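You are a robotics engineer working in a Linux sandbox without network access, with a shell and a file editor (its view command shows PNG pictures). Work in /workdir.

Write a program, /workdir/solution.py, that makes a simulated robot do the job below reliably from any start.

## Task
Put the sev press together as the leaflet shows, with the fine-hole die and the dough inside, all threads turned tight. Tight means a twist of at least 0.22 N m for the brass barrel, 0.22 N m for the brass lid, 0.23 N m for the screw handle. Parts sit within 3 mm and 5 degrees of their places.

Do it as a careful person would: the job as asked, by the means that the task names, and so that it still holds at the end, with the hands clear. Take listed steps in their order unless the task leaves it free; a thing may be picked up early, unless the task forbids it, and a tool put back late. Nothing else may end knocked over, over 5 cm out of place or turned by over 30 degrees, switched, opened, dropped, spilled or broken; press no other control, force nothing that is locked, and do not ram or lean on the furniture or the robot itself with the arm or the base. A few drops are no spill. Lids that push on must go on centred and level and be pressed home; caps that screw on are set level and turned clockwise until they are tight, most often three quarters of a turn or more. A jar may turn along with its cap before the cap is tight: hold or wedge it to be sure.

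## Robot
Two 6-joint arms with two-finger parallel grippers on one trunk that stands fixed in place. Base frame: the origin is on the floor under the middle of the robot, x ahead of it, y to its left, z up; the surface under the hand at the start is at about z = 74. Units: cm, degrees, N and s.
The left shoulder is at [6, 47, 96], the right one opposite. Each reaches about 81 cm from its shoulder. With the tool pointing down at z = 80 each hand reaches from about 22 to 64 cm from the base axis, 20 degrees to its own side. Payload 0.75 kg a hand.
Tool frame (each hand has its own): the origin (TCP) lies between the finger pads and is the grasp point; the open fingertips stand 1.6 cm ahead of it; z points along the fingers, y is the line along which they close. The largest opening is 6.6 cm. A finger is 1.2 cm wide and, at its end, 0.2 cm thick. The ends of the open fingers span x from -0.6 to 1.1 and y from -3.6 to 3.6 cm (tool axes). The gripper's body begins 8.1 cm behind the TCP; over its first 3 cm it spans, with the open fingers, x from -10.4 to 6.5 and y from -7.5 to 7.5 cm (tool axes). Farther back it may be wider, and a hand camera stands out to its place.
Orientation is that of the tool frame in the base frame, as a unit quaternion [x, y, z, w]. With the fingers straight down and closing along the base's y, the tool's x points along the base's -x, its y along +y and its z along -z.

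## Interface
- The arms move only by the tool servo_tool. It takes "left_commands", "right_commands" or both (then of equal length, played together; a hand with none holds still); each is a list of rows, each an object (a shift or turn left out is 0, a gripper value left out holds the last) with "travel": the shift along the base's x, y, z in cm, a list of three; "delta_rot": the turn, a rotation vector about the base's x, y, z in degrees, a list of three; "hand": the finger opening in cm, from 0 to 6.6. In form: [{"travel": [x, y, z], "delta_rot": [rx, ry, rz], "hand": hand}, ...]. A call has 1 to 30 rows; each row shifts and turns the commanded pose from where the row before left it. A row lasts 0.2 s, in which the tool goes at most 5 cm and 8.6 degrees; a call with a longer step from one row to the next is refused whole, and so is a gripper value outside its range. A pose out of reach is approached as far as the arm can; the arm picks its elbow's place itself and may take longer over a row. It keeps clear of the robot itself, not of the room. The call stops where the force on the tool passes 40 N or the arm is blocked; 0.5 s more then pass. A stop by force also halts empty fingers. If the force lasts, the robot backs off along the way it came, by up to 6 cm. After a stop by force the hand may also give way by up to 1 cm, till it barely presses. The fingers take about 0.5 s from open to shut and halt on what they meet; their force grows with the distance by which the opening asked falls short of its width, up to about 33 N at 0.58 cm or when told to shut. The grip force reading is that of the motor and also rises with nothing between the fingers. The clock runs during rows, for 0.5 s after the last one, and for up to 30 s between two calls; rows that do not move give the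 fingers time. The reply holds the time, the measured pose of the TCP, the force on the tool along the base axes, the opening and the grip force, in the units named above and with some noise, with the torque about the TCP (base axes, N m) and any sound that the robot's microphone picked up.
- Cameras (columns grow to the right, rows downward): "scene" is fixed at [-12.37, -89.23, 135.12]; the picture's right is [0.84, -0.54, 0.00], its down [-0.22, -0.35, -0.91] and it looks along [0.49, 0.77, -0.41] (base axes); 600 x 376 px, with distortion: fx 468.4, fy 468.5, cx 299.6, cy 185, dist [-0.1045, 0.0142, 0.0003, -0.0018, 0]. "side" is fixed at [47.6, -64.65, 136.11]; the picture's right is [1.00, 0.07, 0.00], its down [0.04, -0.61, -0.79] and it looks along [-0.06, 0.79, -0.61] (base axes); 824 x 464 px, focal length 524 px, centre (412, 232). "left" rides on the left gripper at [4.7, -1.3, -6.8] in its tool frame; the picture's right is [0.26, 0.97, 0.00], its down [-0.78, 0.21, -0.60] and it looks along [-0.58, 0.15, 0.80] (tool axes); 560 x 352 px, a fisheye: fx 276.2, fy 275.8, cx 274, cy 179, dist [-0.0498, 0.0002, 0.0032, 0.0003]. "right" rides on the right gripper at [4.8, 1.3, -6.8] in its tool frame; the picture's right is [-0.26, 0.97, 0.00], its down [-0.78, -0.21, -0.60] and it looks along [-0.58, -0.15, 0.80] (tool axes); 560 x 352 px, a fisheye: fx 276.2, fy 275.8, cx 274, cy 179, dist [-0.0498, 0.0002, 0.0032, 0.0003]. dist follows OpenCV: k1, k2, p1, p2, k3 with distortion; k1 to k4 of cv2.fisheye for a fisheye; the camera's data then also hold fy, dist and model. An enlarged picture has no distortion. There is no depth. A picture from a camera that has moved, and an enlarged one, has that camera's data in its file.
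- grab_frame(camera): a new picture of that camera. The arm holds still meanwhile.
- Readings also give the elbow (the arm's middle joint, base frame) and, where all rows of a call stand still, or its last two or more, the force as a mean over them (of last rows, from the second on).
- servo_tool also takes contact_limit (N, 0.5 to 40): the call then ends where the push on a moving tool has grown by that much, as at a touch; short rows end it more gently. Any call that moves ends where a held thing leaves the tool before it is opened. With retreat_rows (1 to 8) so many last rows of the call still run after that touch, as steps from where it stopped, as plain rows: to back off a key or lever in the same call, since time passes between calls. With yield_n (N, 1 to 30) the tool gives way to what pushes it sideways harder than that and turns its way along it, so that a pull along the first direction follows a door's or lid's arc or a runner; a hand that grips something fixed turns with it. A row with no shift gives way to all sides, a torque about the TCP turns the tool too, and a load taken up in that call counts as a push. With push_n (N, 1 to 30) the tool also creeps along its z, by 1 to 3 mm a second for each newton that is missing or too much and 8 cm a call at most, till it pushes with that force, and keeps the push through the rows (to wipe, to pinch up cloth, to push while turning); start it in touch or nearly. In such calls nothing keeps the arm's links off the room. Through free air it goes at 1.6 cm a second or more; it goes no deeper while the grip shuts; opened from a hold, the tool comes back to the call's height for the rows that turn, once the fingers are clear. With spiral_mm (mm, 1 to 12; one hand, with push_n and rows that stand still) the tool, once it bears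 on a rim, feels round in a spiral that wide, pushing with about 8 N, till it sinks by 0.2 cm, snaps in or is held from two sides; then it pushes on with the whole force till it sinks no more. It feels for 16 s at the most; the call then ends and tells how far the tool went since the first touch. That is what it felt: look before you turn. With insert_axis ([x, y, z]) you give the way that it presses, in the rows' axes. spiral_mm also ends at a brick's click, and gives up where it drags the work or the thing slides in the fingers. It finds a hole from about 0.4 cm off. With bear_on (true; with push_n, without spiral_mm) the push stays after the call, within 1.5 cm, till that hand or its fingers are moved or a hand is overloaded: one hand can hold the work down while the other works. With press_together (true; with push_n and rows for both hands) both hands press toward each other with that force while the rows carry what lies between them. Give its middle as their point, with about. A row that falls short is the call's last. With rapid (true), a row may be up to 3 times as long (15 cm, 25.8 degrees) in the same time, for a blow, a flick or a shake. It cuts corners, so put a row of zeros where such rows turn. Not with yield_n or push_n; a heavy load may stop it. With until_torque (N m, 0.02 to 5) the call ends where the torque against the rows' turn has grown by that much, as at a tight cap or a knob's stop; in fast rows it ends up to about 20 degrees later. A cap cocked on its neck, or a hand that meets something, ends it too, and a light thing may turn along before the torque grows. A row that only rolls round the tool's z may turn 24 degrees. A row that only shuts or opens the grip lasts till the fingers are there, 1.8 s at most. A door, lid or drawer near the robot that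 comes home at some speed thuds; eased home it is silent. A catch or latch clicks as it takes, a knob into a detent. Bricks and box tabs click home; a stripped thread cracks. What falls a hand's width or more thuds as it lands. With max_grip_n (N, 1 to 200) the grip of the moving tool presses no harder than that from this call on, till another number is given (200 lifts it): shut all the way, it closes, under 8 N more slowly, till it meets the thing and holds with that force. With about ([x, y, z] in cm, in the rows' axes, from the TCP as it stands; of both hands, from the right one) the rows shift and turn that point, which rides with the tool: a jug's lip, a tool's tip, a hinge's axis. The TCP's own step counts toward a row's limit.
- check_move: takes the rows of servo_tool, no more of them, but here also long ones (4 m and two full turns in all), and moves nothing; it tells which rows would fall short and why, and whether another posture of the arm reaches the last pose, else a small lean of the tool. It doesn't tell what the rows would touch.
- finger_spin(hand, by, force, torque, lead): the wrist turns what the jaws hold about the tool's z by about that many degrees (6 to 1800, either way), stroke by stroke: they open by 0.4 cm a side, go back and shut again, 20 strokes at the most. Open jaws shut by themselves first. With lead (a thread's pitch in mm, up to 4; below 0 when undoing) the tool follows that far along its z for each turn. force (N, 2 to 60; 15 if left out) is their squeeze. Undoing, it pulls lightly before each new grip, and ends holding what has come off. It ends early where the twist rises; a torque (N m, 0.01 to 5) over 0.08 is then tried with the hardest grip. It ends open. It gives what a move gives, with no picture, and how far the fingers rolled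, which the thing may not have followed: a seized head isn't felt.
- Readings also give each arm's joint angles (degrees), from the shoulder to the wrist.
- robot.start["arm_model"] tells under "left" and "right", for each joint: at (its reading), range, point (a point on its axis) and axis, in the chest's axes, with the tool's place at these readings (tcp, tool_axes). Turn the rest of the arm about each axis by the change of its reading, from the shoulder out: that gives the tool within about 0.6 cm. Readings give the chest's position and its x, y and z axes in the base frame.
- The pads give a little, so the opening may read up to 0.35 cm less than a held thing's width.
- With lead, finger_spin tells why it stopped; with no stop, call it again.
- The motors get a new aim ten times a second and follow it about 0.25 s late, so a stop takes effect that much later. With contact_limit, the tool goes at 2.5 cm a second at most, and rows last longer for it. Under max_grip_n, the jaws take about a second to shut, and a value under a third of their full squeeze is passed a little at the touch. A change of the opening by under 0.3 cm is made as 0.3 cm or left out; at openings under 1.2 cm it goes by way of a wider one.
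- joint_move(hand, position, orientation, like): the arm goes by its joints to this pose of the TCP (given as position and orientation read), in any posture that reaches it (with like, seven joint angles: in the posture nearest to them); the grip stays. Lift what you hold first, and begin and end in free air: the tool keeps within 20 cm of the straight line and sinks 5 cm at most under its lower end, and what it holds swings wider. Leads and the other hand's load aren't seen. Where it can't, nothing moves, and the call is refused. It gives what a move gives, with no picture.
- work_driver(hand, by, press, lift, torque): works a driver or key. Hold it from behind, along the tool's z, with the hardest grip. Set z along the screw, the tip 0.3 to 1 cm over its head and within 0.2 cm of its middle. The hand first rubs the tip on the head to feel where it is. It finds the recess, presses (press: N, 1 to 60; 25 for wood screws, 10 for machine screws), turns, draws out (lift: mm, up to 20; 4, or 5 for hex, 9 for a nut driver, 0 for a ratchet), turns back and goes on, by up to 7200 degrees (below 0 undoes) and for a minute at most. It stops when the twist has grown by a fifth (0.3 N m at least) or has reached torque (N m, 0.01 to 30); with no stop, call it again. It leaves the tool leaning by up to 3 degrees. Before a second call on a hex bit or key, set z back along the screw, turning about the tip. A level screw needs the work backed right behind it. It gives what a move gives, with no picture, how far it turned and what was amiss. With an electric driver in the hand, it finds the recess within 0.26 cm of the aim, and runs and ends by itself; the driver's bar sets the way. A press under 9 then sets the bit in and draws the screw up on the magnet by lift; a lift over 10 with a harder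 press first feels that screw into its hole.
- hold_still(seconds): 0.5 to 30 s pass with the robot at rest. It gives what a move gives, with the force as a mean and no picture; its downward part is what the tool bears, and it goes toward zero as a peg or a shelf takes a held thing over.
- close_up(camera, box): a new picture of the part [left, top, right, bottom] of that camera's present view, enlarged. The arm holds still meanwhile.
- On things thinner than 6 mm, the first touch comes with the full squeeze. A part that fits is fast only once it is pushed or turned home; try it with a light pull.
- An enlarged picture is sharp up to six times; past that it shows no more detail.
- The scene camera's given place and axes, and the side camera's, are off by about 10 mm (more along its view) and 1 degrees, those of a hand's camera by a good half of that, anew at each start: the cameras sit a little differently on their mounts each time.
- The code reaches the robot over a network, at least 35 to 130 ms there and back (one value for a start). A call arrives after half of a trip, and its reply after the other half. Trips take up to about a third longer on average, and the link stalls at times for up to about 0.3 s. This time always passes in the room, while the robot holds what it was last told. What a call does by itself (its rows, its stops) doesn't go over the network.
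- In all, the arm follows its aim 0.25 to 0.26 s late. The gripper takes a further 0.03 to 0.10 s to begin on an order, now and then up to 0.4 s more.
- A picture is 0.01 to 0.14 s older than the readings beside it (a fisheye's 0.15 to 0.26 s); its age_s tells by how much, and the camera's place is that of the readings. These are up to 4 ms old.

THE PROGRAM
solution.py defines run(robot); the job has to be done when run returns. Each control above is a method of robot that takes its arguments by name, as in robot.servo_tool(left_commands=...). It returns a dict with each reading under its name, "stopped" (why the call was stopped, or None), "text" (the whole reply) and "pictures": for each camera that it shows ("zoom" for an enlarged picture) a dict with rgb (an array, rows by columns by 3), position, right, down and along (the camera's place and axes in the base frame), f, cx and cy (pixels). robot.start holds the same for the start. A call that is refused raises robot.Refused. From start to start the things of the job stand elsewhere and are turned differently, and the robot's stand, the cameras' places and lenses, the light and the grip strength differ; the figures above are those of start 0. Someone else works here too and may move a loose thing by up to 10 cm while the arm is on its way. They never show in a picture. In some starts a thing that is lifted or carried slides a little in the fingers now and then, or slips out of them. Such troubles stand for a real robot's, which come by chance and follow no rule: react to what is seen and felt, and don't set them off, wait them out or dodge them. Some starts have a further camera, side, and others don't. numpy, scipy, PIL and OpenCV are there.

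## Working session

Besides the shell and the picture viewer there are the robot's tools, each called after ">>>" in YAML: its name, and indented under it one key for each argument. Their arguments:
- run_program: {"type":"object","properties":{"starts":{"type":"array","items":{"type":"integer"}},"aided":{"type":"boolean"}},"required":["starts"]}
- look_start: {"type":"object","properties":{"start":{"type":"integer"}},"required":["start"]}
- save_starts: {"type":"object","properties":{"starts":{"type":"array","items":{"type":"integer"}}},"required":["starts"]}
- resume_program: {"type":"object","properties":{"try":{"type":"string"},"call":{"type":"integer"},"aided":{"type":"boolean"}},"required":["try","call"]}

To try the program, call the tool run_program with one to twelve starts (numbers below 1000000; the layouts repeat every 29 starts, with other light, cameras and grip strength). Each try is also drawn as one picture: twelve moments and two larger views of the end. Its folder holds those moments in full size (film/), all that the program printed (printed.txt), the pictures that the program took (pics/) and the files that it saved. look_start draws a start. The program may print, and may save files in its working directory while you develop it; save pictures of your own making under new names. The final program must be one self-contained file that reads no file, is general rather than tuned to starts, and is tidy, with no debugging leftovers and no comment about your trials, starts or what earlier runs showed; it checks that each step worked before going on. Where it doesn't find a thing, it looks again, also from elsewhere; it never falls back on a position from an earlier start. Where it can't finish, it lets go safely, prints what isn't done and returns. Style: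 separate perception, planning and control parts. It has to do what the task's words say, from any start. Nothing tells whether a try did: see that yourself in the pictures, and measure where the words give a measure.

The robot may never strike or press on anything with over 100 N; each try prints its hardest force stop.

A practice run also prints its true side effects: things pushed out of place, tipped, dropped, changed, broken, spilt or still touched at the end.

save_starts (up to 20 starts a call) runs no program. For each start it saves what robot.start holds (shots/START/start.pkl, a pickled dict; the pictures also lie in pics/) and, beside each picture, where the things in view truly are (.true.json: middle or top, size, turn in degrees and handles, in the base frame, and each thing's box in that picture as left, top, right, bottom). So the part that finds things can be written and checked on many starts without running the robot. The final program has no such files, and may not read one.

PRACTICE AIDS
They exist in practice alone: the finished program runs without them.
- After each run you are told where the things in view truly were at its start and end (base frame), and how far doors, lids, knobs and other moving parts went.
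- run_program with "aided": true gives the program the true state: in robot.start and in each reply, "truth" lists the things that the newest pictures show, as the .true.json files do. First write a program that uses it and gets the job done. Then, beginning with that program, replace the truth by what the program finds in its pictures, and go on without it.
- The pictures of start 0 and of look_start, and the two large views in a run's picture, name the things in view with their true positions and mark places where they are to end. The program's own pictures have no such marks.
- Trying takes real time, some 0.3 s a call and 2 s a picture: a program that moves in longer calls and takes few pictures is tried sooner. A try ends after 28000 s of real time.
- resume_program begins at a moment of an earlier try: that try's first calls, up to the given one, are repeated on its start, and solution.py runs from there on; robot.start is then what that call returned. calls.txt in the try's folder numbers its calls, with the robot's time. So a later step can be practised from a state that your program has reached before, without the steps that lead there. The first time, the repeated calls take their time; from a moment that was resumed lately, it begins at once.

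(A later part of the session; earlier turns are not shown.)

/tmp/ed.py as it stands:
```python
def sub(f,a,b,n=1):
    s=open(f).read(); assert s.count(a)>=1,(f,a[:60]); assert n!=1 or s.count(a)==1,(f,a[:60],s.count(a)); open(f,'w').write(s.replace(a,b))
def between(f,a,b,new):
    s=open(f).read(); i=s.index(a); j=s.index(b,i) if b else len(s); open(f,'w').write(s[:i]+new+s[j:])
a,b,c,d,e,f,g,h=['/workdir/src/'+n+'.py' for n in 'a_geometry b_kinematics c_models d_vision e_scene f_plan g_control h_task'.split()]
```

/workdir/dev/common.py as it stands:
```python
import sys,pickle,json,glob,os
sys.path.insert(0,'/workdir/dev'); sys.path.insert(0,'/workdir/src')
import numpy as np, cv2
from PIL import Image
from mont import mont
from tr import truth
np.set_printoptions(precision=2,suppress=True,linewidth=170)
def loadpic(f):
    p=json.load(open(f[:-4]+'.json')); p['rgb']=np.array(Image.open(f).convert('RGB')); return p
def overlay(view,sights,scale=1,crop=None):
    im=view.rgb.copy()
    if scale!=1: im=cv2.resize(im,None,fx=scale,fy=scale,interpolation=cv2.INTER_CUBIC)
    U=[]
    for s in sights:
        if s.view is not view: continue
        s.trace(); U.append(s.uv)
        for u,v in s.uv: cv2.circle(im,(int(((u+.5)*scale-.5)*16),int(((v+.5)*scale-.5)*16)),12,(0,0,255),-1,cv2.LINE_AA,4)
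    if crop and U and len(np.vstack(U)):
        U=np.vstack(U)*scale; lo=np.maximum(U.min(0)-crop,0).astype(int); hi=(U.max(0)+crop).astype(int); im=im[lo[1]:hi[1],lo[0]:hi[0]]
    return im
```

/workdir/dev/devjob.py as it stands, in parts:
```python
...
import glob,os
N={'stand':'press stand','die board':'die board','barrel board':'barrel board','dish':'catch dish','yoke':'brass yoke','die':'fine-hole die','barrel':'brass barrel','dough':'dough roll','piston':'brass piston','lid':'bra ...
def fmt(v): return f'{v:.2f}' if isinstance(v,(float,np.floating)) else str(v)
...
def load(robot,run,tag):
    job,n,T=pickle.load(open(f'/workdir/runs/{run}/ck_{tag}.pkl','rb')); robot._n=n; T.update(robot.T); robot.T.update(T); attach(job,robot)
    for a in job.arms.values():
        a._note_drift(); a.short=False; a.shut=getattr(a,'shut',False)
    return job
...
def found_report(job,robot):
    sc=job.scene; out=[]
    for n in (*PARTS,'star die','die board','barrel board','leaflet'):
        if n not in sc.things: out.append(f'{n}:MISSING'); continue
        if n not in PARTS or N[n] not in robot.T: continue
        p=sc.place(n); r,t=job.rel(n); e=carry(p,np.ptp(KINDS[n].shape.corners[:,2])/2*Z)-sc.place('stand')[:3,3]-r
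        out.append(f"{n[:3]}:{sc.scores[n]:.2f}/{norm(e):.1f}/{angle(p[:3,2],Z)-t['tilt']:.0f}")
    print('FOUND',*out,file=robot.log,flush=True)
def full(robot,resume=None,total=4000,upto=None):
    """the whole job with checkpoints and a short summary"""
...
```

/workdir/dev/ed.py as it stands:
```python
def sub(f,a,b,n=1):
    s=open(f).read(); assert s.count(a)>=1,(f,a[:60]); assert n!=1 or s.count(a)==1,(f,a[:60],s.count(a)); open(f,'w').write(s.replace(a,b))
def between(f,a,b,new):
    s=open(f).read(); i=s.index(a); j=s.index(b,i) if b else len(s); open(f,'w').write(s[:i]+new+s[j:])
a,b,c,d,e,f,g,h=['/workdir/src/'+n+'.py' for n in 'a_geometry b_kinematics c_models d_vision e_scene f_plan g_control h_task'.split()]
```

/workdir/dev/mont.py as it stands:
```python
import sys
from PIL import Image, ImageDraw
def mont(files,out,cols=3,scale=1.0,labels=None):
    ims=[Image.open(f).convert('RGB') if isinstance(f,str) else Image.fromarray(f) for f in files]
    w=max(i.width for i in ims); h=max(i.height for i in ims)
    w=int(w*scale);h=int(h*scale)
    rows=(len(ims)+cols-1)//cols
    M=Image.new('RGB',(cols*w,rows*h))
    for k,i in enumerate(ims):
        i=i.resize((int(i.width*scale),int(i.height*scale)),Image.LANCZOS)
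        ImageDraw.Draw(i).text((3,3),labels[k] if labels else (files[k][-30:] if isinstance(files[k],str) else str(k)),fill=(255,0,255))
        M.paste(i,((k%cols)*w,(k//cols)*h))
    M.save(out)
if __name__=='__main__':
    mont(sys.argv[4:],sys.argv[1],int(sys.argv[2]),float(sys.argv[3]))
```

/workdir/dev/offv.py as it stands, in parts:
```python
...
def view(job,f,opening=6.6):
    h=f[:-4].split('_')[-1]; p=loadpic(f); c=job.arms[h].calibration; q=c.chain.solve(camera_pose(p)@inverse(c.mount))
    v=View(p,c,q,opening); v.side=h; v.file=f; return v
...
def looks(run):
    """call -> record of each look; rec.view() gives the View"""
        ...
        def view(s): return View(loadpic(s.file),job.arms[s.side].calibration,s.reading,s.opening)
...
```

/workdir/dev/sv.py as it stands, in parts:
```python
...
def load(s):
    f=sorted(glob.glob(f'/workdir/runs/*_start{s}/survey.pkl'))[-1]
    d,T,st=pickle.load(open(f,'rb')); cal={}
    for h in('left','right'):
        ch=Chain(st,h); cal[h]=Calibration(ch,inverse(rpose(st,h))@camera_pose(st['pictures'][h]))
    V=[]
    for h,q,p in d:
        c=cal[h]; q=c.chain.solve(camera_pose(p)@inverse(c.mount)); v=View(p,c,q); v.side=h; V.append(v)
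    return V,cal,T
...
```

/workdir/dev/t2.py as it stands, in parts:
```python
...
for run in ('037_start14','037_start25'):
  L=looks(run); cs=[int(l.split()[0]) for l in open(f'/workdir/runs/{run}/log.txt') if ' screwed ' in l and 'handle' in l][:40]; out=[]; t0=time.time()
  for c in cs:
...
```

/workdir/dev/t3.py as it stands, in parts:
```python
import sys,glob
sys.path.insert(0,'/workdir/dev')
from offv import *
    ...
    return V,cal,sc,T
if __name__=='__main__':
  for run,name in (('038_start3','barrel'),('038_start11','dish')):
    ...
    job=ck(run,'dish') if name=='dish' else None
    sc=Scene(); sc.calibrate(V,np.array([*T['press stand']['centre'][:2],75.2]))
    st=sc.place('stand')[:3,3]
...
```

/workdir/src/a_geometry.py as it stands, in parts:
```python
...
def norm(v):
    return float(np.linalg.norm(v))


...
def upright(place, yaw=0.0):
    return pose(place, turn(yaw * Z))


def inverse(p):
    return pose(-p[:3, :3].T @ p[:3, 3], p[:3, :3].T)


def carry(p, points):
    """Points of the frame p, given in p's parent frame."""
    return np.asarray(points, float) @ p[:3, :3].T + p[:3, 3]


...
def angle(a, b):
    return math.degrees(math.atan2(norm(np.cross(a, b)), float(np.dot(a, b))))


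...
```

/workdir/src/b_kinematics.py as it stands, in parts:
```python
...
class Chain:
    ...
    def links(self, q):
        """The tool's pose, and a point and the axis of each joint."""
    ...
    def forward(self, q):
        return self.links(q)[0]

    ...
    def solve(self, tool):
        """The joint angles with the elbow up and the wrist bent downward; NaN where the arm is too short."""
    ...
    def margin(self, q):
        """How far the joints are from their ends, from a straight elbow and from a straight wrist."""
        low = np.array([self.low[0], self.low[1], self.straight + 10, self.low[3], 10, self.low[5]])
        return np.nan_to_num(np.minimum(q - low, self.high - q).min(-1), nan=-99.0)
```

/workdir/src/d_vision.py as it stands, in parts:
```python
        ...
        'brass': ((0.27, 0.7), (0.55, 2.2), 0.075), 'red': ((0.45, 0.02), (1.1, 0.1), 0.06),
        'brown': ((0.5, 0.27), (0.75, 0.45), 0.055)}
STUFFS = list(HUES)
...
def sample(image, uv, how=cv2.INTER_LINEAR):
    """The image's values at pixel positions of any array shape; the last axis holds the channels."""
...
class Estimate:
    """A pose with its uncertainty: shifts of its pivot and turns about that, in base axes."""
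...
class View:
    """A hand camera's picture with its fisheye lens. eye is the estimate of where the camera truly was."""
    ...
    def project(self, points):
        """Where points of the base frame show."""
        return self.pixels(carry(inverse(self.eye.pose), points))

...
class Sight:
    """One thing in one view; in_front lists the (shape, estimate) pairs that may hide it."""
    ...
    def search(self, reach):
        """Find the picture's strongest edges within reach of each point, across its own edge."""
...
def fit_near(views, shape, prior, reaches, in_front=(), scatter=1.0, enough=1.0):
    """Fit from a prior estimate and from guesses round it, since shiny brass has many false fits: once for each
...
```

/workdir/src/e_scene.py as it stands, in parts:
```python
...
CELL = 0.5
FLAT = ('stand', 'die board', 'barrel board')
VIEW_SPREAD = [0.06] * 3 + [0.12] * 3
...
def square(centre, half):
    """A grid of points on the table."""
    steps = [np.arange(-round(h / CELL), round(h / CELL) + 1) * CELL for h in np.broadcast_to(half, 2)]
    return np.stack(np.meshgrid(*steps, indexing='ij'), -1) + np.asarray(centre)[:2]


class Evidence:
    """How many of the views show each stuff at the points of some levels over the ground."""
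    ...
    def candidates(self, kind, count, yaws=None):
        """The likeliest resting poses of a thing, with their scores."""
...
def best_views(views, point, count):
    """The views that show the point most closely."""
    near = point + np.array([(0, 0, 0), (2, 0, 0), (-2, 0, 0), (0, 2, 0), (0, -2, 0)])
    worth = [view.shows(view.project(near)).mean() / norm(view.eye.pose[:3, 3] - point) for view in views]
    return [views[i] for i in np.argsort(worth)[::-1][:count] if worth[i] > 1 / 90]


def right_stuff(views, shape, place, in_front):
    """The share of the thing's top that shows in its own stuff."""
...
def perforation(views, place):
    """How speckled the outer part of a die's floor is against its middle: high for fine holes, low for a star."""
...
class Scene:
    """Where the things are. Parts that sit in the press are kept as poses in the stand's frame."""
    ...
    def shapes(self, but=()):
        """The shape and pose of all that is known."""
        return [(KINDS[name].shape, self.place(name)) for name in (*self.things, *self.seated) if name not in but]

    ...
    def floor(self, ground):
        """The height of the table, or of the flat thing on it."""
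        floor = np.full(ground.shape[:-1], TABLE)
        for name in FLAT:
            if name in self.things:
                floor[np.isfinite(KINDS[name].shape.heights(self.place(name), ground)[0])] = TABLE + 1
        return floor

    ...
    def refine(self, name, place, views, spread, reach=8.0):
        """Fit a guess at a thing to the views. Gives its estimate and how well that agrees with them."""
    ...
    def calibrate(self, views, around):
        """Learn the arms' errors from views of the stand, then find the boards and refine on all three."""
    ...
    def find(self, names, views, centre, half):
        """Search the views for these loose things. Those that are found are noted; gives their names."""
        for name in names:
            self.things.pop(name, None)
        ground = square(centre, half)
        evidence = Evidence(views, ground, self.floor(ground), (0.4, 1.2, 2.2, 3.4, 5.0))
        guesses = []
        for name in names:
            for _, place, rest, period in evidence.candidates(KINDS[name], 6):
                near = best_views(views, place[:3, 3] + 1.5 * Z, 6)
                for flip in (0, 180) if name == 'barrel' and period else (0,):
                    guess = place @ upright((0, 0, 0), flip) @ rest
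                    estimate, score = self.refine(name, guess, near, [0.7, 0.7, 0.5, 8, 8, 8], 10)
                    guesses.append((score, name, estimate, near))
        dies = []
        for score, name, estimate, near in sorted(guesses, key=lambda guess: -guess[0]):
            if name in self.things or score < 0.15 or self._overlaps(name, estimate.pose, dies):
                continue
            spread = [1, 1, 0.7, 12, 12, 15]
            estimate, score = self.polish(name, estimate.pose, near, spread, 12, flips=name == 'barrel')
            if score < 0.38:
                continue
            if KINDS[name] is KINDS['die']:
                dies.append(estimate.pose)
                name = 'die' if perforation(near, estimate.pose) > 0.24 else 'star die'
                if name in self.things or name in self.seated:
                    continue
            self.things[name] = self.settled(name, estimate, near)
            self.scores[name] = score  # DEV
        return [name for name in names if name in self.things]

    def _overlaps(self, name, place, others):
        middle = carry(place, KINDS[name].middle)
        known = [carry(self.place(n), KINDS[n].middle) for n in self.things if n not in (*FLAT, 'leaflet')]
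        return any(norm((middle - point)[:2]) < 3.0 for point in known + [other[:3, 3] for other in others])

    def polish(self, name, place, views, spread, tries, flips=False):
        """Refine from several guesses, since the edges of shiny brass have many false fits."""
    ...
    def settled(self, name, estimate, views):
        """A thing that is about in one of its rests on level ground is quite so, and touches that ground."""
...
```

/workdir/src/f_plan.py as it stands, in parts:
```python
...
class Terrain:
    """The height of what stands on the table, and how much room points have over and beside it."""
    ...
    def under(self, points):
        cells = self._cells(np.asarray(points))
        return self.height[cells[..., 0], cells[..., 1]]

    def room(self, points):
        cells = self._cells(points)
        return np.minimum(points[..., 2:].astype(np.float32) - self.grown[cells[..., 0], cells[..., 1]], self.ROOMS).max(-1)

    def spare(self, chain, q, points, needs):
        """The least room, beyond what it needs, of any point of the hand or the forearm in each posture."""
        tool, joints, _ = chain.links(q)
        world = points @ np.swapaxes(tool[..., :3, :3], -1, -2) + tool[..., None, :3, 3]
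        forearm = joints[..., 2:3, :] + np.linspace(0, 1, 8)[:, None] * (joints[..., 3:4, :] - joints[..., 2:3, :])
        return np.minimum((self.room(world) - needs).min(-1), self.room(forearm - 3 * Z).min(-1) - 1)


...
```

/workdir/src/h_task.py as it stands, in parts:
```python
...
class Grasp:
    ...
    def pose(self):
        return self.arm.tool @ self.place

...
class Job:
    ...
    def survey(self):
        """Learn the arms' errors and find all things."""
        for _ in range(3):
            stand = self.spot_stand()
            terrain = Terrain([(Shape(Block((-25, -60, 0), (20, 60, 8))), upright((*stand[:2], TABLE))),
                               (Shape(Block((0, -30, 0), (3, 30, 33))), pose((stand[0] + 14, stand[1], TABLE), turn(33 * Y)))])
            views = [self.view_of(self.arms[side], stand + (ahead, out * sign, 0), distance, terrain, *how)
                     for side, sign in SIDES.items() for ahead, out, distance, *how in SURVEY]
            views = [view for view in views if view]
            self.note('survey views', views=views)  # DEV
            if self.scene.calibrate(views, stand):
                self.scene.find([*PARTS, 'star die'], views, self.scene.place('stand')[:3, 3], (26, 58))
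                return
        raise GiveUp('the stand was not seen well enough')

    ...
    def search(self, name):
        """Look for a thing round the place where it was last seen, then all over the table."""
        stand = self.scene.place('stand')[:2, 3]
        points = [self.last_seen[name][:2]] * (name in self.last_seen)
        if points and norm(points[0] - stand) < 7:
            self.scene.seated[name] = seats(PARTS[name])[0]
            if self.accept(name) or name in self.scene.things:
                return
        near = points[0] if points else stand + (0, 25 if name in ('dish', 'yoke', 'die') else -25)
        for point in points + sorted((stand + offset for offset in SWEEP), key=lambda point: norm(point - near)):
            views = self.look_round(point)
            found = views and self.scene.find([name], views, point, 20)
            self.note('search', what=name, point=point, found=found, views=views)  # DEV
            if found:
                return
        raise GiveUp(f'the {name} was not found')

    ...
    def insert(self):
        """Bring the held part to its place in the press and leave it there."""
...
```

View /tmp/m.jpg

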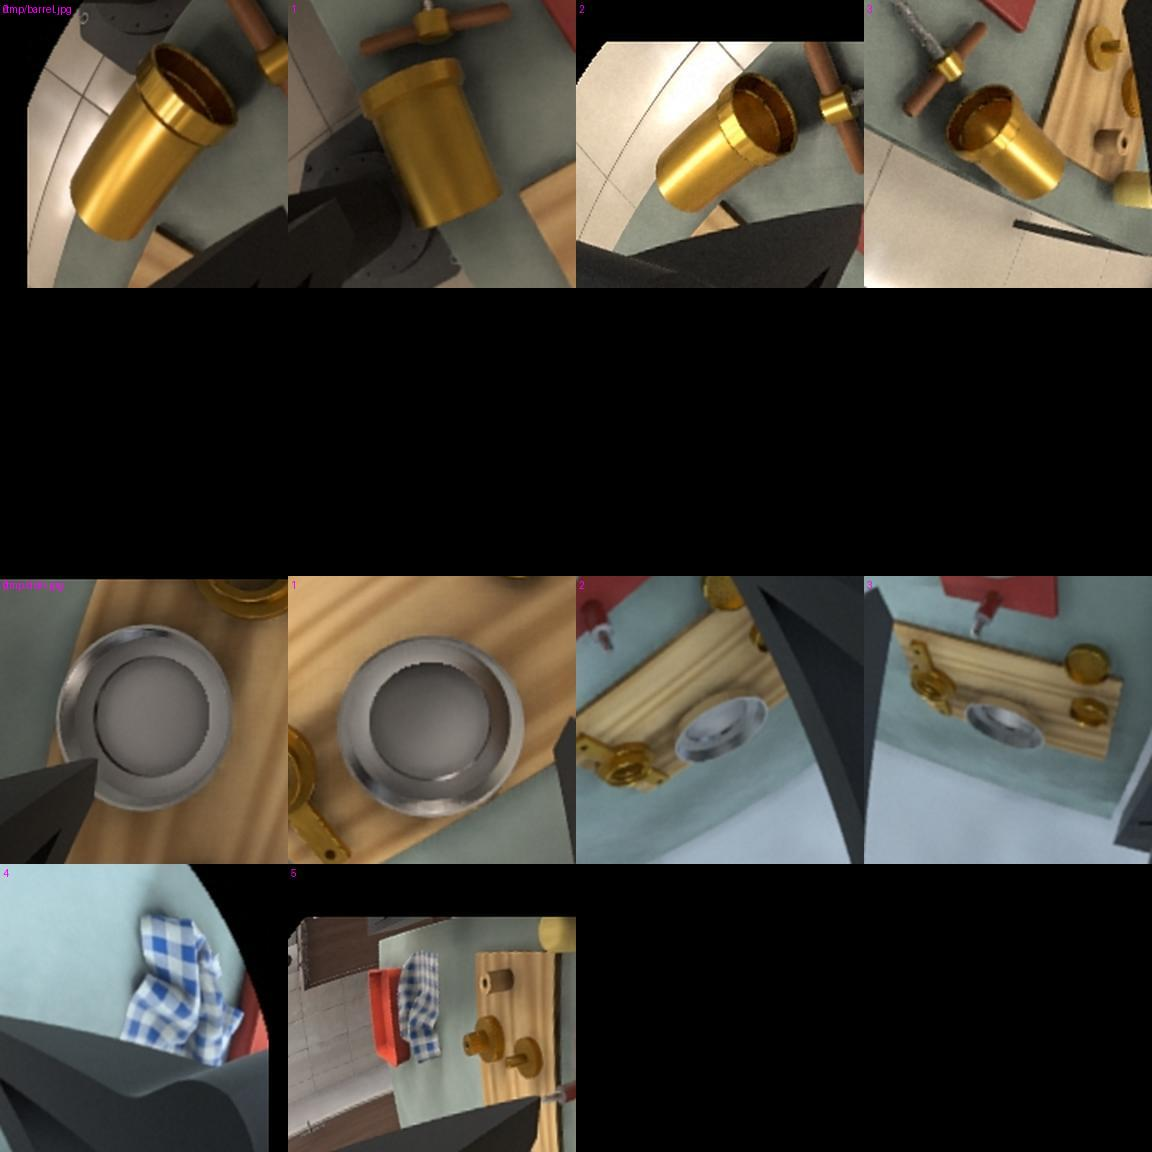

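```bash
cd /workdir && cat > dev/fnd.py <<'E'
"""regression of Scene.find on all saved surveys: fnd.py [k n] """
import sys,glob,time
sys.path.insert(0,'/workdir/dev')
from offv import *
def sviews(f):
    raw,cal,sc,T=pickle.load(open(f,'rb')); V=[]
    for left,q,rgb,fo,mid,dist in raw:
        v=View(dict(rgb=rgb,f=fo[0],fy=fo[1],cx=mid[0],cy=mid[1],dist=dist),cal['left' if left else 'right'],q); V.append(v)
    return V,cal,sc,T
def surveys():
    out=[]
    for d in sorted(glob.glob('/workdir/runs/*')):
        fs=sorted(glob.glob(d+'/views00[3-5]*.pkl'))
        if fs and 'survey views' in open(d+'/log.txt').read(): out.append(fs[0])
    return out
def one(f):
    V,cal,sc,T=sviews(f); t0=time.process_time()
    sc=Scene(); S=[*T['press stand']['centre'][:2],74]
    if not sc.calibrate(V,np.array([*S[:2],75.2])): return 'CAL FAILED'
    st=sc.place('stand')[:3,3]; sc.find([*PARTS,'star die'],V,st,(26,58)); out=[]
    for n in (*PARTS,'star die','die board','barrel board','leaflet'):
        if n not in sc.things: out.append(f'{n}:MISSING'); continue
        if n not in PARTS or N[n] not in T: continue
        p=sc.place(n); t=T[N[n]]; e=carry(p,np.ptp(KINDS[n].shape.corners[:,2])/2*Z)-st-(np.array(t['centre'])-S); dt=angle(p[:3,2],Z)-t['tilt']
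        if norm(e)>0.45 or (abs(dt)>5 and abs(dt)<170) or sc.scores[n]<0.43: out.append(f"{n[:3]}:{sc.scores[n]:.2f}/{norm(e):.1f}/{dt:.0f}")
    return ' '.join(out)+f' {time.process_time()-t0:.0f}s'
if __name__=='__main__':
    k,n=(int(x) for x in sys.argv[1:3]); F=[f for f in surveys() if not sys.argv[3:] or any(a+'/' in f for a in sys.argv[3:])]
    for f in F[k::n]: print(f.split('/')[-2],one(f),flush=True)
E
python - <<'E'
import sys; sys.path.insert(0,'/workdir/dev')
from ed import *
sub(h,"""        points = [self.last_seen[name][:2]] * (name in self.last_seen)
""","""        points = [self.last_seen[name][:2]] if name in self.last_seen else []
""")
sub(d,"""        'brown': ((0.5, 0.27), (0.75, 0.45), 0.055)}""","""        'brown': ((0.5, 0.27), (0.75, 0.45), 0.055), 'blue': ((-0.08, -0.25), (-0.6, -0.8), 0.05)}""")
between(e,"        guesses = []\n","    def _overlaps","""        guesses = []
        for name in names:
            for support, place, rest, period in evidence.candidates(KINDS[name], 6):
                near = best_views(views, place[:3, 3] + 1.5 * Z, 6)
                for flip in (0, 180) if name == 'barrel' and period else (0,):
                    guess = place @ upright((0, 0, 0), flip) @ rest
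                    estimate, score = self.refine(name, guess, near, [0.7, 0.7, 0.5, 8, 8, 8], 10)
                    if score > 0.15:
                        guesses.append((score + support / 2, name, estimate, near))
        dies = []
        for wide, (_, name, estimate, near) in itertools.product((1, 2.5), sorted(guesses, key=lambda guess: -guess[0])):
            if name in self.things or self._overlaps(name, estimate.pose, dies):
                continue
            estimate, score = self.polish(name, estimate.pose, near, [wide, wide, 0.7, 12, 12, 15], round(12 * wide), name == 'barrel')
            if score < WELL_SEEN or self._overlaps(name, estimate.pose, dies):
                continue
            if KINDS[name] is KINDS['die']:
                dies.append(estimate.pose)
                name = 'die' if perforation(near, estimate.pose) > 0.24 else 'star die'
                if name in self.things or name in self.seated:
                    continue
            self.things[name] = self.settled(name, estimate, near)
            self.scores[name] = score  # DEV
        return [name for name in names if name in self.things]

""")
E
export OMP_NUM_THREADS=1 OPENBLAS_NUM_THREADS=1; (timeout 560 python dev/fnd.py 0 2 > /tmp/f0.txt 2>&1 & timeout 560 python dev/fnd.py 1 2 > /tmp/f1.txt 2>&1; wait); sort /tmp/f0.txt /tmp/f1.txt
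```

```text
032_start0  20s
032_start14  20s
032_start19  20s
032_start2 die:0.61/0.5/0 20s
032_start25 die:0.57/0.5/-0 20s
032_start9 bar:0.54/0.7/1 20s
037_start0  19s
037_start14 die:0.53/0.5/10 20s
037_start2  19s
037_start25 die:0.55/0.7/-16 20s
037_start8 handle:MISSING 25s
037_start9 bar:0.54/0.6/1 19s
038_start1  20s
038_start11  20s
038_start12 die:0.53/0.8/-17 han:0.46/0.4/-5 20s
038_start3 bar:0.43/0.0/0 23s
038_start7  19s
038_start8 handle:MISSING 27s
```

```bash
cd /workdir && python dev/sl.py 038_start12 die; python dev/sl.py 038_start12 handle | cut -c1-330 | head -22; python dev/sl.py 038_start8 handle | cut -c1-330;  python dev/sl.py 038_start7 dish | cut -c1-330
```

```text
CK die call 134 t 219.8
134 move side=left tilt=12 hop=False cost=1.71 137c0.65 e[0.05 0.01 -0.52] t4/17 140c0.60 e[-0.01 0.06 -0.46] t7/17 g4.92 144h0.60 152h0.66 p0.62 e[-0.21 0.02 -0.31] t2/5 155h0.74 p0.54 e[-0.13 0.1 -0.22] t0/4 158h0.76 p0.57 e[0.01 -0.01 0.03] t1/4 low0.55 wig0.28
172 insp (0.54, 0.54) off[0. 0. 0.] lean0.00 e[-0.11 0.02 -0.] t0/0

CK handle call 589 t 987.4
589 move side=right tilt=24 hop=True cost=7.31 592c0.69 e[0.36 -0.04 -0.44] t90/97 595c0.70 e[0.35 -0.05 -0.4] t90/97 g1.19 !2 ['stopped in row 5 (right hand): the held thing left the t
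602 PRINT Trying again: the handle left the fingers.
621 search what=handle point=[ 27.66 -31.83] found=['handle']
621 move side=right tilt=0 hop=True cost=7.12 624c0.63 e[0.17 -0.37 -0.56] t91/97 628c0.62 e[0.23 -0.3 -0.58] t90/97 g1.19 633h0.62 636h0.63 put-0.20
641 move side=right tilt=54 hop=False cost=2.35 644c0.65 e[0.12 -0.24 -0.18] t90/90 646c0.65 e[0.14 -0.25 -0.16] t90/90 g0.89 650h0.67 655h0.72 p0.58 e[0.05 -0.03 0.06] t5/5 658h0.76 p0.57 e[-0.12 0.01 0.06] t0/0 661h0.76 p0.57 e[-0.1 0.02 0.04] t0/0 low0.08
671 insp (0.6, 0.62) off[0. 0. 0.] lean0.00 e[-0.01 0.03 -0.05] t0/0
671 S l-36 120+-0.00: (0.67 dz-0.05) g2.29 98 20 slip2(0.80)
692 S r-24 70+-0.00: (0.60 dz-0.02) g2.29 70 slip0(0.70)
708 S l-36 120+-0.00: (0.68 dz-0.05) g2.28 98* 21 slip2(0.80)
721 S r-24 60+-0.00: (0.62 dz-0.02) g2.29 54 6 slip0(0.73)
737 S l-36 120+-0.00: (0.68 dz-0.05) g2.29 98 20 slip2(0.81)
752 S r-24 70+-0.00: (0.60 dz-0.02) g2.29 70 slip0(0.71)
763 S l-36 120+-0.00: (0.67 dz-0.05) g2.29 94* 25 slip2(0.81)
777 S r-24 60+-0.00: (0.63 dz-0.02) g2.29 53 6 slip0(0.72)
794 S l-36 120+-0.00: (0.67 dz-0.05) g2.29 92* 26 slip1(0.81)
808 S r-36 80+-0.00: (0.64 dz-0.02) g2.29 53 26 slip0(0.67)
821 S l-24 90+-0.00: (0.72 dz0.04) g2.29 89 slip1(0.77)
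833 S r-24 80+-0.00: (0.59 dz-0.01) g2.29 79 slip1(0.71)
851 S l-36 120+-0.00: (0.70 dz-0.05) g2.29 81* 38 slip1(0.80)
870 S r-24 60+-0.00: (0.65 dz-0.02) g2.29 59 slip-0(0.70)

CK handle call 444 t 779.4
444 PRINT Trying again: there is no way to take the handle.
460 search what=handle point=[ 32.03 -21.76] found=['handle']
460 move side=right tilt=24 hop=True cost=7.89 463c0.58 e[-0.02 0.01 -0.22] t92/95 466c0.57 e[-0.06 0.03 -0.22] t91/95 g1.17 471h0.52 474h0.57 put-0.18
479 move side=right tilt=54 hop=False cost=2.51 482c0.53 e[-0.16 0.01 0.01] t90/90 486c0.55 e[-0.06 -0.06 0.04] t90/90 g0.87 492h0.59 498h0.66 p0.51 e[0.06 0.04 0.01] t0/1 505h0.66 p0.55 e[0.09 0.12 0.1] t0/0 509h0.67 p0.52 e[0.26 0.17 0.14] t0/1 low0.42 wig0.09
524 insp (0.65, 0.67) off[0. 0. 0.] lean0.00 e[0.09 0.12 -0.05] t0/0
524 S l0 190+-0.00: (0.63 dz-0.05) g2.30 188 slip-0(0.67)
539 S l0 300+30.00: (0.61 dz-0.05) g2.28 189 111 slip-0(0.67)
554 S l0 240+-0.00: (0.64 dz-0.02) g2.30 189 51 slip-1(0.70)
568 S l0 300+30.00: (0.64 dz-0.05) g2.28 189 111 slip1(0.69)
583 S l0 240+-0.00: (0.66 dz-0.02) g2.30 189 51 slip-0(0.68)
597 S l0 300+30.00: (0.64 dz-0.05) g2.28 155* 36* 0* slip4(0.68)
614 tight turns=4.04 stops=3
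617 insp (0.62, 0.64) off[0. 0. 0.] lean0.00 e[0.01 -0.02 -0.05] t0/0
618 PRINT The press is put together.

CK dish call 44 t 73.1
44 move side=left tilt=0 hop=False cost=0.26 49c0.66 e[0.11 0.04 0.04] t0/0 55c0.64 e[0.08 0.05 0.04] t0/0 g0.33 ! ['stopped in row 5 (left hand): the held thing left the too
58 PRINT Trying again: the dish left the fingers.
74 search what=dish point=[43.31 29.87] found=[]
80 search what=dish point=[49.6  25.47] found=['dish']
80 move side=left tilt=0 hop=False cost=0.25 83c0.57 e[-0.22 0.02 0.01] t0/0 85c0.58 e[-0.27 0. 0.] t0/0 g0.22 92h0.56 97h0.54 p0.74 e[0. 0.05 -0.08] t2/2 102h0.55 p0.59 e[-0.09 0.03 -0.07] t0/0 105h0.57 p0.61 e[-0.1 -0.02 -0.01] t1/1 low0.16 wig-0.07
119 insp (0.53, 0.56) off[0. 0. 0.] lean0.00 e[0. 0.1 0.05] t0/0
```

```bash
cd /workdir && cat > dev/t3.py <<'E'
import sys,glob
sys.path.insert(0,'/workdir/dev')
from fnd import *
V,cal,sc,T=sviews('/workdir/runs/038_start7/views0074.pkl')
print(T['catch dish'])
st=sc.place('stand')[:3,3]
ground=square((43.3,29.9),20); ev=Evidence(V,ground,sc.floor(ground),(0.4,1.2,2.2,3.4,5.0))
for s,place,rest,period in ev.candidates(KINDS['dish'],3):
    near=best_views(V,place[:3,3]+1.5*Z,6)
    e,score=sc.refine('dish',place@rest,near,[0.7,0.7,0.5,8,8,8],10)
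    print('  %.2f'%s,place[:3,3],len(near),'->%.2f'%score,e.centre, right_stuff(near,DISH,e.pose,[]))
print(sc.find(['dish'],V,(43.3,29.9),20),sc.scores['dish'])
chain,q0,q1,H,outline=pickle.load(open('/workdir/runs/038_start7/dump0248.pkl','rb'))
t=Terrain([]); t.height=H
discs = [cv2.getStructuringElement(cv2.MORPH_ELLIPSE, (2 * round(room / t.CELL) + 1,) * 2) for room in t.ROOMS]
t.grown = np.stack([cv2.dilate(t.height, disc) for disc in discs], -1)
print(q0,q1,t.spare(chain,np.array([q0,q1]),*outline),chain.forward(q0),chain.forward(q1),chain.margin(q0))
for by in (4,8,14,22,32):
    tool = chain.forward(q0); wrist = chain.links(q0 - by * np.eye(6)[1])[1][3]
    lifted = chain.solve(pose(wrist + chain.hand * tool[:3, 2], tool[:3, :3])); print(by,lifted,chain.margin(lifted),chain.forward(lifted)[:3,3], t.spare(chain,np.linspace(q0,lifted,8),*outline))
E
timeout 500 python dev/t3.py;  python dev/sl.py 038_start7 barrel | cut -c1-330 | head; sed -n 1,79p src/b_kinematics.py | grep -n "def margin" -A12
```

```text
{'name': 'catch dish', 'centre': [37.7, 33.1, 76.3], 'size': [11.8, 11.8, 2.7], 'yaw': -87.0, 'tilt': 0, 'foot_top_z': [75.0, 77.7]}
  0.30 [36.3 33.4 75. ] 3 ->0.17 [37.14 33.34 76.18] 0.4542910447761194
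  0.21 [60.3 15.9 74. ] 3 ->0.09 [60.79 16.21 74.93] 0.34334763948497854
[] 0.46547357344657364
[43.9  38.72 79.66 53.57 49.04 94.99] [ 75.47  31.33  71.1  -37.62  62.04  94.26] [-0.2  2. ] [[-0.05  0.99 -0.16 38.69]
 [ 0.71  0.15  0.69  1.3 ]
 [ 0.7  -0.08 -0.71 87.33]
 [ 0.    0.    0.    1.  ]] [[-0.8   0.02  0.6  30.49]
 [ 0.14  0.98  0.16  4.61]
 [-0.58  0.22 -0.78 96.42]
 [ 0.    0.    0.    1.  ]] 26.28354609074914
4 [43.9  34.72 79.66 50.94 51.49 99.11] 30.28354609074914 [38.33  0.96 90.79] [-0.2  -1.8  -1.3  -0.81 -0.2   0.05  0.19  0.3 ]
8 [ 43.9   30.72  79.66  48.62  54.07 102.94] 34.28354609074914 [37.8   0.44 94.21] [-0.2  -1.29 -0.29  0.22  0.74  1.72  2.    2.  ]
14 [ 43.9   24.72  79.66  45.66  58.15 108.24] 40.28354609074913 [36.68 -0.63 99.22] [-0.2  -0.52  0.3   2.    2.    2.    2.    2.  ]
22 [ 43.9   16.72  79.66  42.57  63.9  114.6 ] 48.28354609074914 [ 34.62  -2.62 105.59] [-0.2   0.05  2.    2.    2.    2.    2.    2.  ]
32 [ 43.9    6.72  79.66  39.86  71.44 121.72] 48.2790428370846 [ 31.17  -5.94 112.9 ] [-0.2   0.91  2.    2.    2.    2.    2.    2.  ]

CK barrel call 203 t 334.4
203 move side=right tilt=60 hop=False cost=3.39 207c0.57 e[-0.3 -0.62 -0.05] t93/93 211c0.49 e[-0.47 -0.51 -0.02] t94/93 g5.46 220h0.39 225h0.49 p0.48 e[0.12 0.66 -0.33] t1/8 228h0.51 p0.45 e[0.1 0.77 -0.22] t1/9 237h0.46 p0.48 e[0.05 0.6 -0.25] t5/4 low0.04
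248 no way
248 no way
250 insp (0.52, 0.54) off[0. 0. 0.] lean0.00 e[-0.1 0. -0.] t0/0
250 S l0 300+-0.00: (0.51 dz-0.) g5.56 189 111
263 S l0 300+0.00: (0.52 dz0.08) g5.47 188 111
276 S l0 300+-0.00: (0.53 dz0.05) g5.49 188 111
295 S l0 300+0.00: (0.51 dz0.03) g5.55 134* 25* 1*
76:    def margin(self, q):
77-        """How far the joints are from their ends, from a straight elbow and from a straight wrist."""
78-        low = np.array([self.low[0], self.low[1], self.straight + 10, self.low[3], 10, self.low[5]])
79-        return np.nan_to_num(np.minimum(q - low, self.high - q).min(-1), nan=-99.0)
```

```bash
cd /workdir && grep -A14 "CK barrel" runs/038_start7/log.txt | cut -c1-200; cat > dev/t3.py <<'E'
import sys,glob
sys.path.insert(0,'/workdir/dev')
from fnd import *
from mont import mont
V,cal,sc,T=sviews('/workdir/runs/038_start7/views0074.pkl')
C=np.vstack([COL,[(0,0,255)]]).astype(np.uint8)
ims=[v.rgb for v in V]+[C[v.stuffs] for v in V]
ims+=[np.array(Image.open(f).resize((560,352))) for f in sorted(glob.glob('/workdir/runs/038_start7/ov*barrel*'))[1:4]]
mont(ims,'/tmp/m.jpg',3,0.85)
E
timeout 500 python dev/t3.py
```

```text
CK barrel call 203 t 334.4
203 move side=right tilt=60 hop=False cost=3.39
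207 check score=0.57 barrel at [ 20.5  -37.42   2.95] tilt 92.7 | err [-0.3  -0.62 -0.05] truetilt 93
211 check score=0.49 barrel at [ 20.73 -37.21   2.98] tilt 94.3 | err [-0.47 -0.51 -0.02] truetilt 93
217 at grip miss=[ 0.11 -0.04  0.15]
218 gripped opening=5.46 width=5.48
220 held score=0.39 barrel at [ 20.57 -37.27   4.78] tilt 86.0 | err [ 0.07 -0.37 -0.22] truetilt 93 inhand [-0.03  0.1   0.01] [-1.88  8.86 -0.64]
225 held score=0.49 barrel at [ 0.16 -0.02 13.84] tilt 1.0 | err [ 0.06  0.48 -0.26] truetilt 8 inhand [ 0.02  0.15 -0.04] [-2.53  9.21 -1.41]
225 press score=0.48 barrel at [ 0.22  0.16 13.77] tilt 1.0 | err [ 0.12  0.66 -0.33] truetilt 8
228 held score=0.51 barrel at [ 0.01 -0.1  12.04] tilt 0.6 | err [ 0.11  0.7  -0.26] truetilt 9 inhand [ 0.02  0.16 -0.03] [-2.49  9.28 -1.72]
228 press score=0.45 barrel at [-0.   -0.03 12.08] tilt 0.6 | err [ 0.1   0.77 -0.22] truetilt 9
237 held score=0.46 barrel at [ 0.12 -0.25 11.93] tilt 4.9 | err [ 0.12  0.65 -0.27] truetilt 4 inhand [-0.01  0.12 -0.22] [-2.95 13.78 -1.4 ]
237 press score=0.48 barrel at [ 0.05 -0.3  11.95] tilt 4.9 | err [ 0.05  0.6  -0.25] truetilt 4
244 lined up  barrel at [ 0.08 -0.09 11.47] tilt 0.8
245 lowered height=0.04 barrel at [-0.12  0.09 10.44] tilt 0.4
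```

View /tmp/m.jpg

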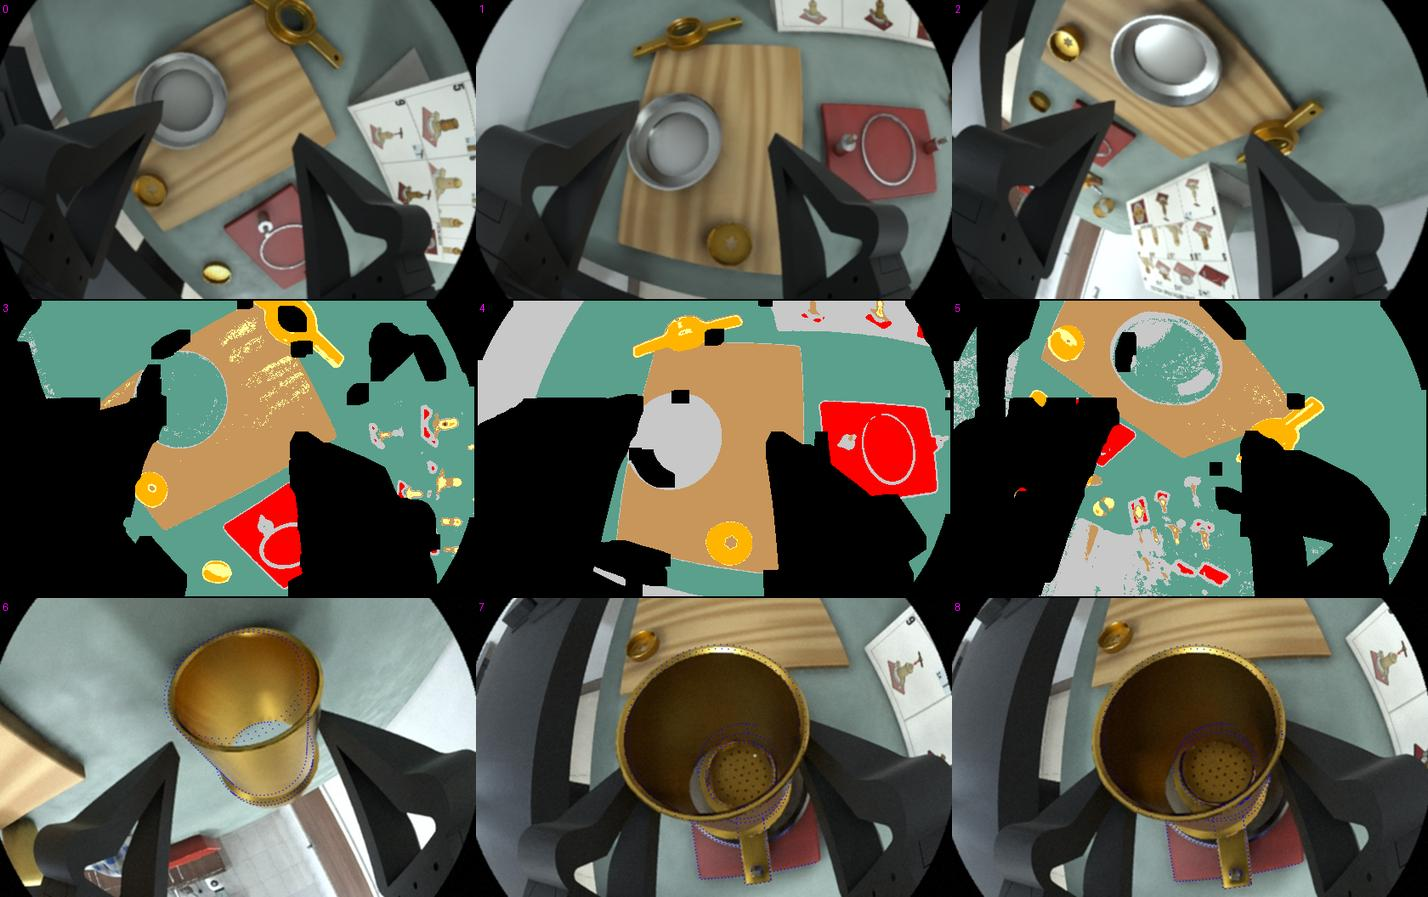

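```bash
cd /workdir && cat > dev/t3.py <<'E'
import sys,glob
sys.path.insert(0,'/workdir/dev')
from fnd import *
from mont import mont
np.set_printoptions(precision=3)
for run in ('038_start7','038_start11','037_start14','038_start3'):
    V,cal,sc,T=sviews(sorted(glob.glob(f'/workdir/runs/{run}/views*'))[0])
    sc=Scene(); S=[*T['press stand']['centre'][:2],74]; sc.calibrate(V,np.array([*S[:2],75.2]))
    ter=Terrain(sc.shapes()); g=square(S,(16,50)).reshape(-1,2); P=np.c_[g,np.full(len(g),74.)]; P=P[ter.room(P+.1*Z)>2]
    for side in cal:
        H=[]
        for v in V:
            if v.calibration is not cal[side]: continue
            light=np.log(cv2.GaussianBlur(v.rgb,(0,0),0.8).astype(np.float32)+6); hue=light[...,:2]-light[...,1:]
            uv=v.project(P); ok=sample(v.lit,np.clip(uv,-9,9999))[:,0]>0
            H.append(np.r_[np.median(sample(np.ascontiguousarray(hue),uv[ok]),0),np.median(sample(v.rgb,uv[ok])[:,1])])
        H=np.array(H); print(run,side,H.mean(0),H.std(0),H[:,0].min(),H[:,0].max())
L=looks('038_start7'); ims=[]
for c in (207,211,220,225,228):
    r=L[c]; v=r.view(); p=r.scene.place('barrel') if not r.grasp else v.tool@r.grasp[1]
    if r.grasp: p=v.tool@inverse(r.grasp[2].tool)
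    e,s=fit_near([v],BARREL,Estimate(p,[.5,.5,.5,4,4,4],4.3*Z),(8,16)*20); print(c,'%.2f'%s,e.offset)
    ims.append(overlay(v,[Sight(v,BARREL,e)],2))
mont([ims[i] for i in (0,1,2,3)],'/tmp/m.jpg',2,0.65)
E
timeout 500 python dev/t3.py
```

```text
038_start7 left [nan nan nan] [nan nan nan] nan nan
038_start7 right [nan nan nan] [nan nan nan] nan nan
038_start11 left [nan nan nan] [nan nan nan] nan nan
038_start11 right [nan nan nan] [nan nan nan] nan nan
037_start14 left [nan nan nan] [nan nan nan] nan nan
037_start14 right [nan nan nan] [nan nan nan] nan nan
038_start3 left [nan nan nan] [nan nan nan] nan nan
038_start3 right [nan nan nan] [nan nan nan] nan nan
207 0.59 [-0.249  0.019  0.259  0.557 -0.083 -0.274]
211 0.53 [ 0.351  0.5    0.414 -0.069  0.231  1.177]
220 0.45 [-0.226  0.316  0.432  1.329  1.224 -1.321]
225 0.50 [-0.027 -0.407  0.534  0.623  0.11  -0.155]
228 0.60 [ 0.026 -0.443  0.249  0.307  0.836 -0.238]
numpy/_core/fromnumeric.py:3860: RuntimeWarning: Mean of empty slice.
  return _methods._mean(a, axis=axis, dtype=dtype,
numpy/_core/_methods.py:136: RuntimeWarning: invalid value encountered in divide
  ret = um.true_divide(
numpy/_core/_methods.py:144: RuntimeWarning: invalid value encountered in divide
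  ret = ret.dtype.type(ret / rcount)
```

View /tmp/m.jpg

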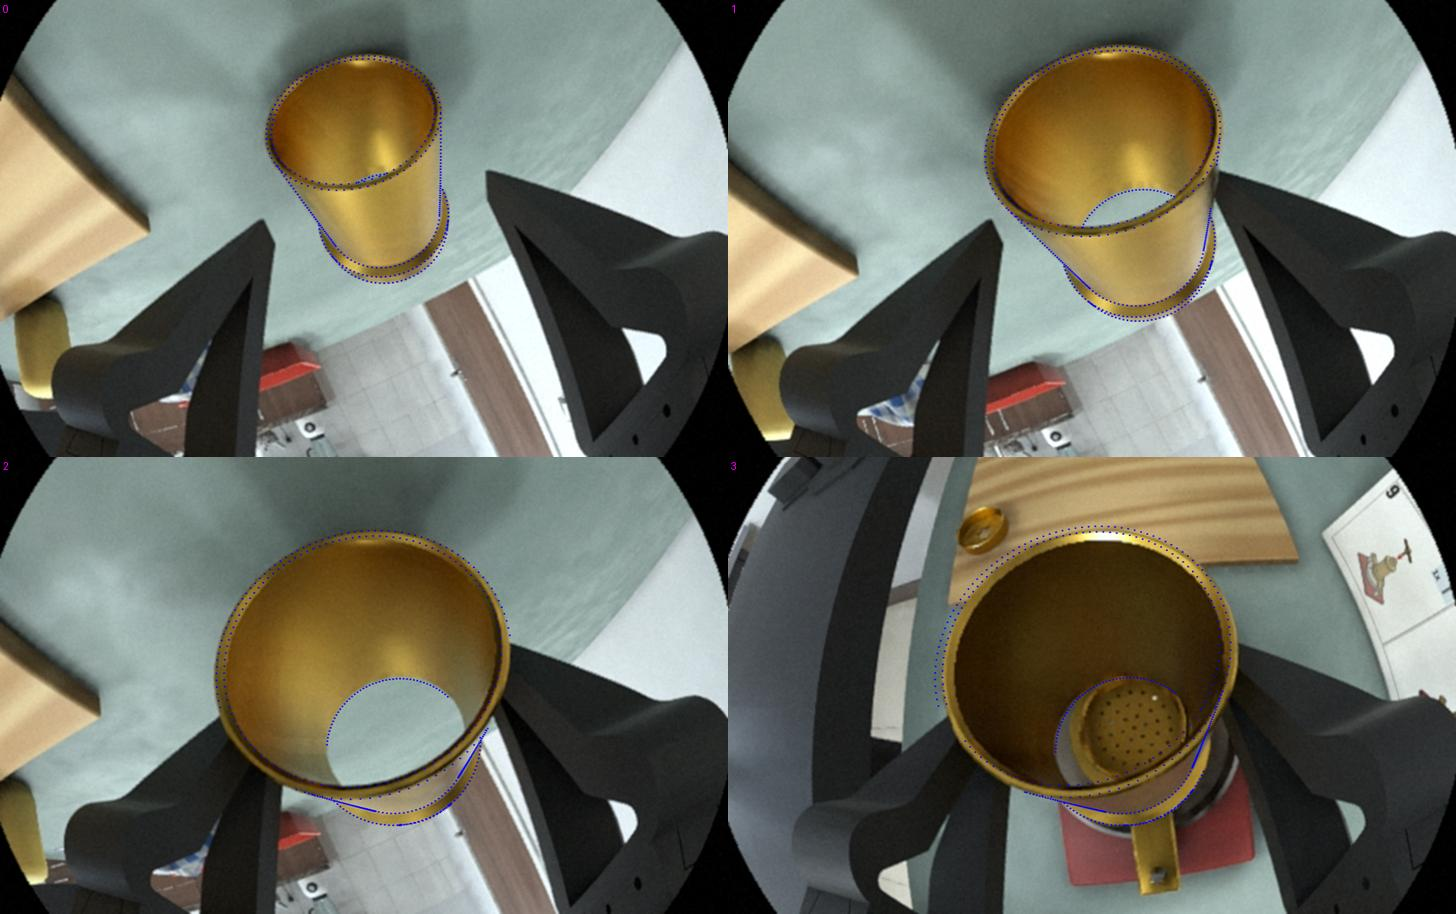

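```bash
cd /workdir && cat > dev/errs.py <<'E'
"""per part: worst lateral err / tilt err at the last hover, and at the last check: errs.py glob"""
import sys,glob,re,numpy as np
from collections import defaultdict
P=defaultdict(list); C=defaultdict(list)
for d in sorted(glob.glob(f'/workdir/runs/{sys.argv[1]}_*')):
    last=chk=None; tilt=None
    for l in open(d+'/log.txt'):
        w=l.split()
        m=re.search(r'score=(\S+) (\w+) at .* tilt ([\d.]+) \| err \[([^\]]*)\] truetilt (\d+)',l)
        if w[1]=='move': tilt=re.search(r'tilt=(\S+)',l)[1]
        if m and w[1]=='press': last=m
        if m and w[1]=='check': chk=m
        f=lambda m:(np.array(m[4].split(),float),min(abs(float(m[3])-int(m[5])),abs(180-float(m[3])-int(m[5]))))
        if w[1]=='gripped' and chk: e,t=f(chk); C[chk[2]].append(f"{d.split('start')[1]}:{e[2]:.1f}/{t:.0f}"); chk=None
        if w[1]=='lined' and last:
            e,t=f(last); P[last[2]].append(f"{d.split('start')[1]}@{tilt}:{np.hypot(*e[:2]):.2f}/{t:.0f}"); last=None
for n in P: print(n,*P[n])
if 'c' in sys.argv[2:]:
  for n in C: print('CHK',n,*C[n])
E
python dev/errs.py '03[78]'; cat > dev/t3.py <<'E'
import sys,glob
sys.path.insert(0,'/workdir/dev')
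from fnd import *
np.set_printoptions(precision=3)
for run in ('038_start7','038_start11','037_start14','038_start3'):
    V,cal,sc,T=sviews(sorted(glob.glob(f'/workdir/runs/{run}/views*'))[0])
    sc=Scene(); S=[*T['press stand']['centre'][:2],74]; sc.calibrate(V,np.array([*S[:2],75.2]))
    ter=Terrain(sc.shapes()); g=square(S,(16,50)).reshape(-1,2); P=np.c_[g,np.full(len(g),74.)]; P=P[ter.under(P)<74.1]
    for side in cal:
        H=[]
        for v in V:
            if v.calibration is not cal[side]: continue
            light=np.log(cv2.GaussianBlur(v.rgb,(0,0),0.8).astype(np.float32)+6); hue=light[...,:2]-light[...,1:]
            uv=v.project(P); ok=sample(v.lit,np.clip(uv,-9,9999))[:,0]>0
            H.append(np.r_[np.median(sample(np.ascontiguousarray(hue),uv[ok]),0),np.median(sample(v.rgb,uv[ok])[:,1])])
        H=np.array(H); print(run,side,H.mean(0),H.std(0),'%.3f %.3f'%(H[:,0].min(),H[:,0].max()))
E
timeout 500 python dev/t3.py
```

```text
dish 0@0:0.10/2 14@12:0.47/1 2@0:0.31/1 25@0:0.11/0 8@0:0.14/1 9@0:0.09/1 1@24:0.09/1 11@0:0.03/2 12@0:0.15/1 7@0:0.10/0 8@0:0.15/1
yoke 0@0:0.21/1 14@36:0.24/0 2@12:0.14/1 25@12:0.25/2 8@0:0.13/1 9@12:0.23/1 1@36:0.10/2 11@0:0.09/0 12@12:0.05/2 7@12:0.04/1 8@0:0.12/0
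die 0@24:0.09/2 14@36:0.11/3 2@12:0.10/2 25@12:0.01/4 8@0:0.12/1 8@24:0.05/0 9@12:0.10/5 1@36:0.02/2 11@12:0.14/5 12@12:0.01/3 7@0:0.14/2 8@0:0.13/0
barrel 0@48:0.08/0 14@48:0.20/0 2@60:0.07/1 25@48:0.03/1 8@75:0.06/1 9@60:0.11/1 1@75:0.11/1 11@48:0.11/1 12@75:0.15/0 7@60:0.60/1 8@75:0.20/1
dough 0@48:0.13/1 14@48:0.05/0 2@12:0.21/0 25@12:0.54/1 9@12:0.30/0 1@24:0.24/0 11@0:0.06/1 12@24:0.07/1 7@24:0.29/0 8@0:0.17/0
piston 0@36:0.07/1 14@12:0.14/0 2@12:0.14/2 25@-15:0.10/2 9@12:0.22/0 1@12:0.10/0 11@24:0.07/0 12@12:0.09/1 7@24:0.09/0 8@24:0.04/0
lid 0@48:0.45/0 0@48:0.10/0 14@12:0.09/0 2@12:0.12/0 25@12:0.13/0 9@24:0.15/0 1@24:0.05/0 11@24:0.11/1 12@24:0.05/0 7@24:0.16/1 8@48:0.04/1
handle 0@54:0.17/1 14@78:0.12/1 2@78:0.12/1 25@-54:0.07/0 9@54:0.02/0 9@54:0.11/0 1@54:0.01/1 1@54:0.03/0 11@66:0.14/0 12@54:0.10/0 7@54:0.06/0 8@54:0.31/0
038_start7 left [ -0.134   0.041 130.1  ] [0.007 0.003 6.3  ] -0.146 -0.123
038_start7 right [ -0.131   0.037 148.6  ] [ 0.003  0.001 10.442] -0.135 -0.126
038_start11 left [ -0.049   0.085 112.4  ] [0.007 0.002 8.651] -0.057 -0.033
038_start11 right [ -0.162  -0.014 127.9  ] [ 0.005  0.004 19.018] -0.174 -0.156
037_start14 left [ -0.05    0.093 124.2  ] [0.007 0.006 8.146] -0.059 -0.040
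037_start14 right [ -0.088   0.07  106.7  ] [0.004 0.007 7.015] -0.094 -0.083
038_start3 left [ -0.035   0.116 125.6  ] [0.006 0.002 8.002] -0.046 -0.025
038_start3 right [ -0.005   0.13  111.6  ] [0.004 0.002 8.969] -0.010 0.000
```

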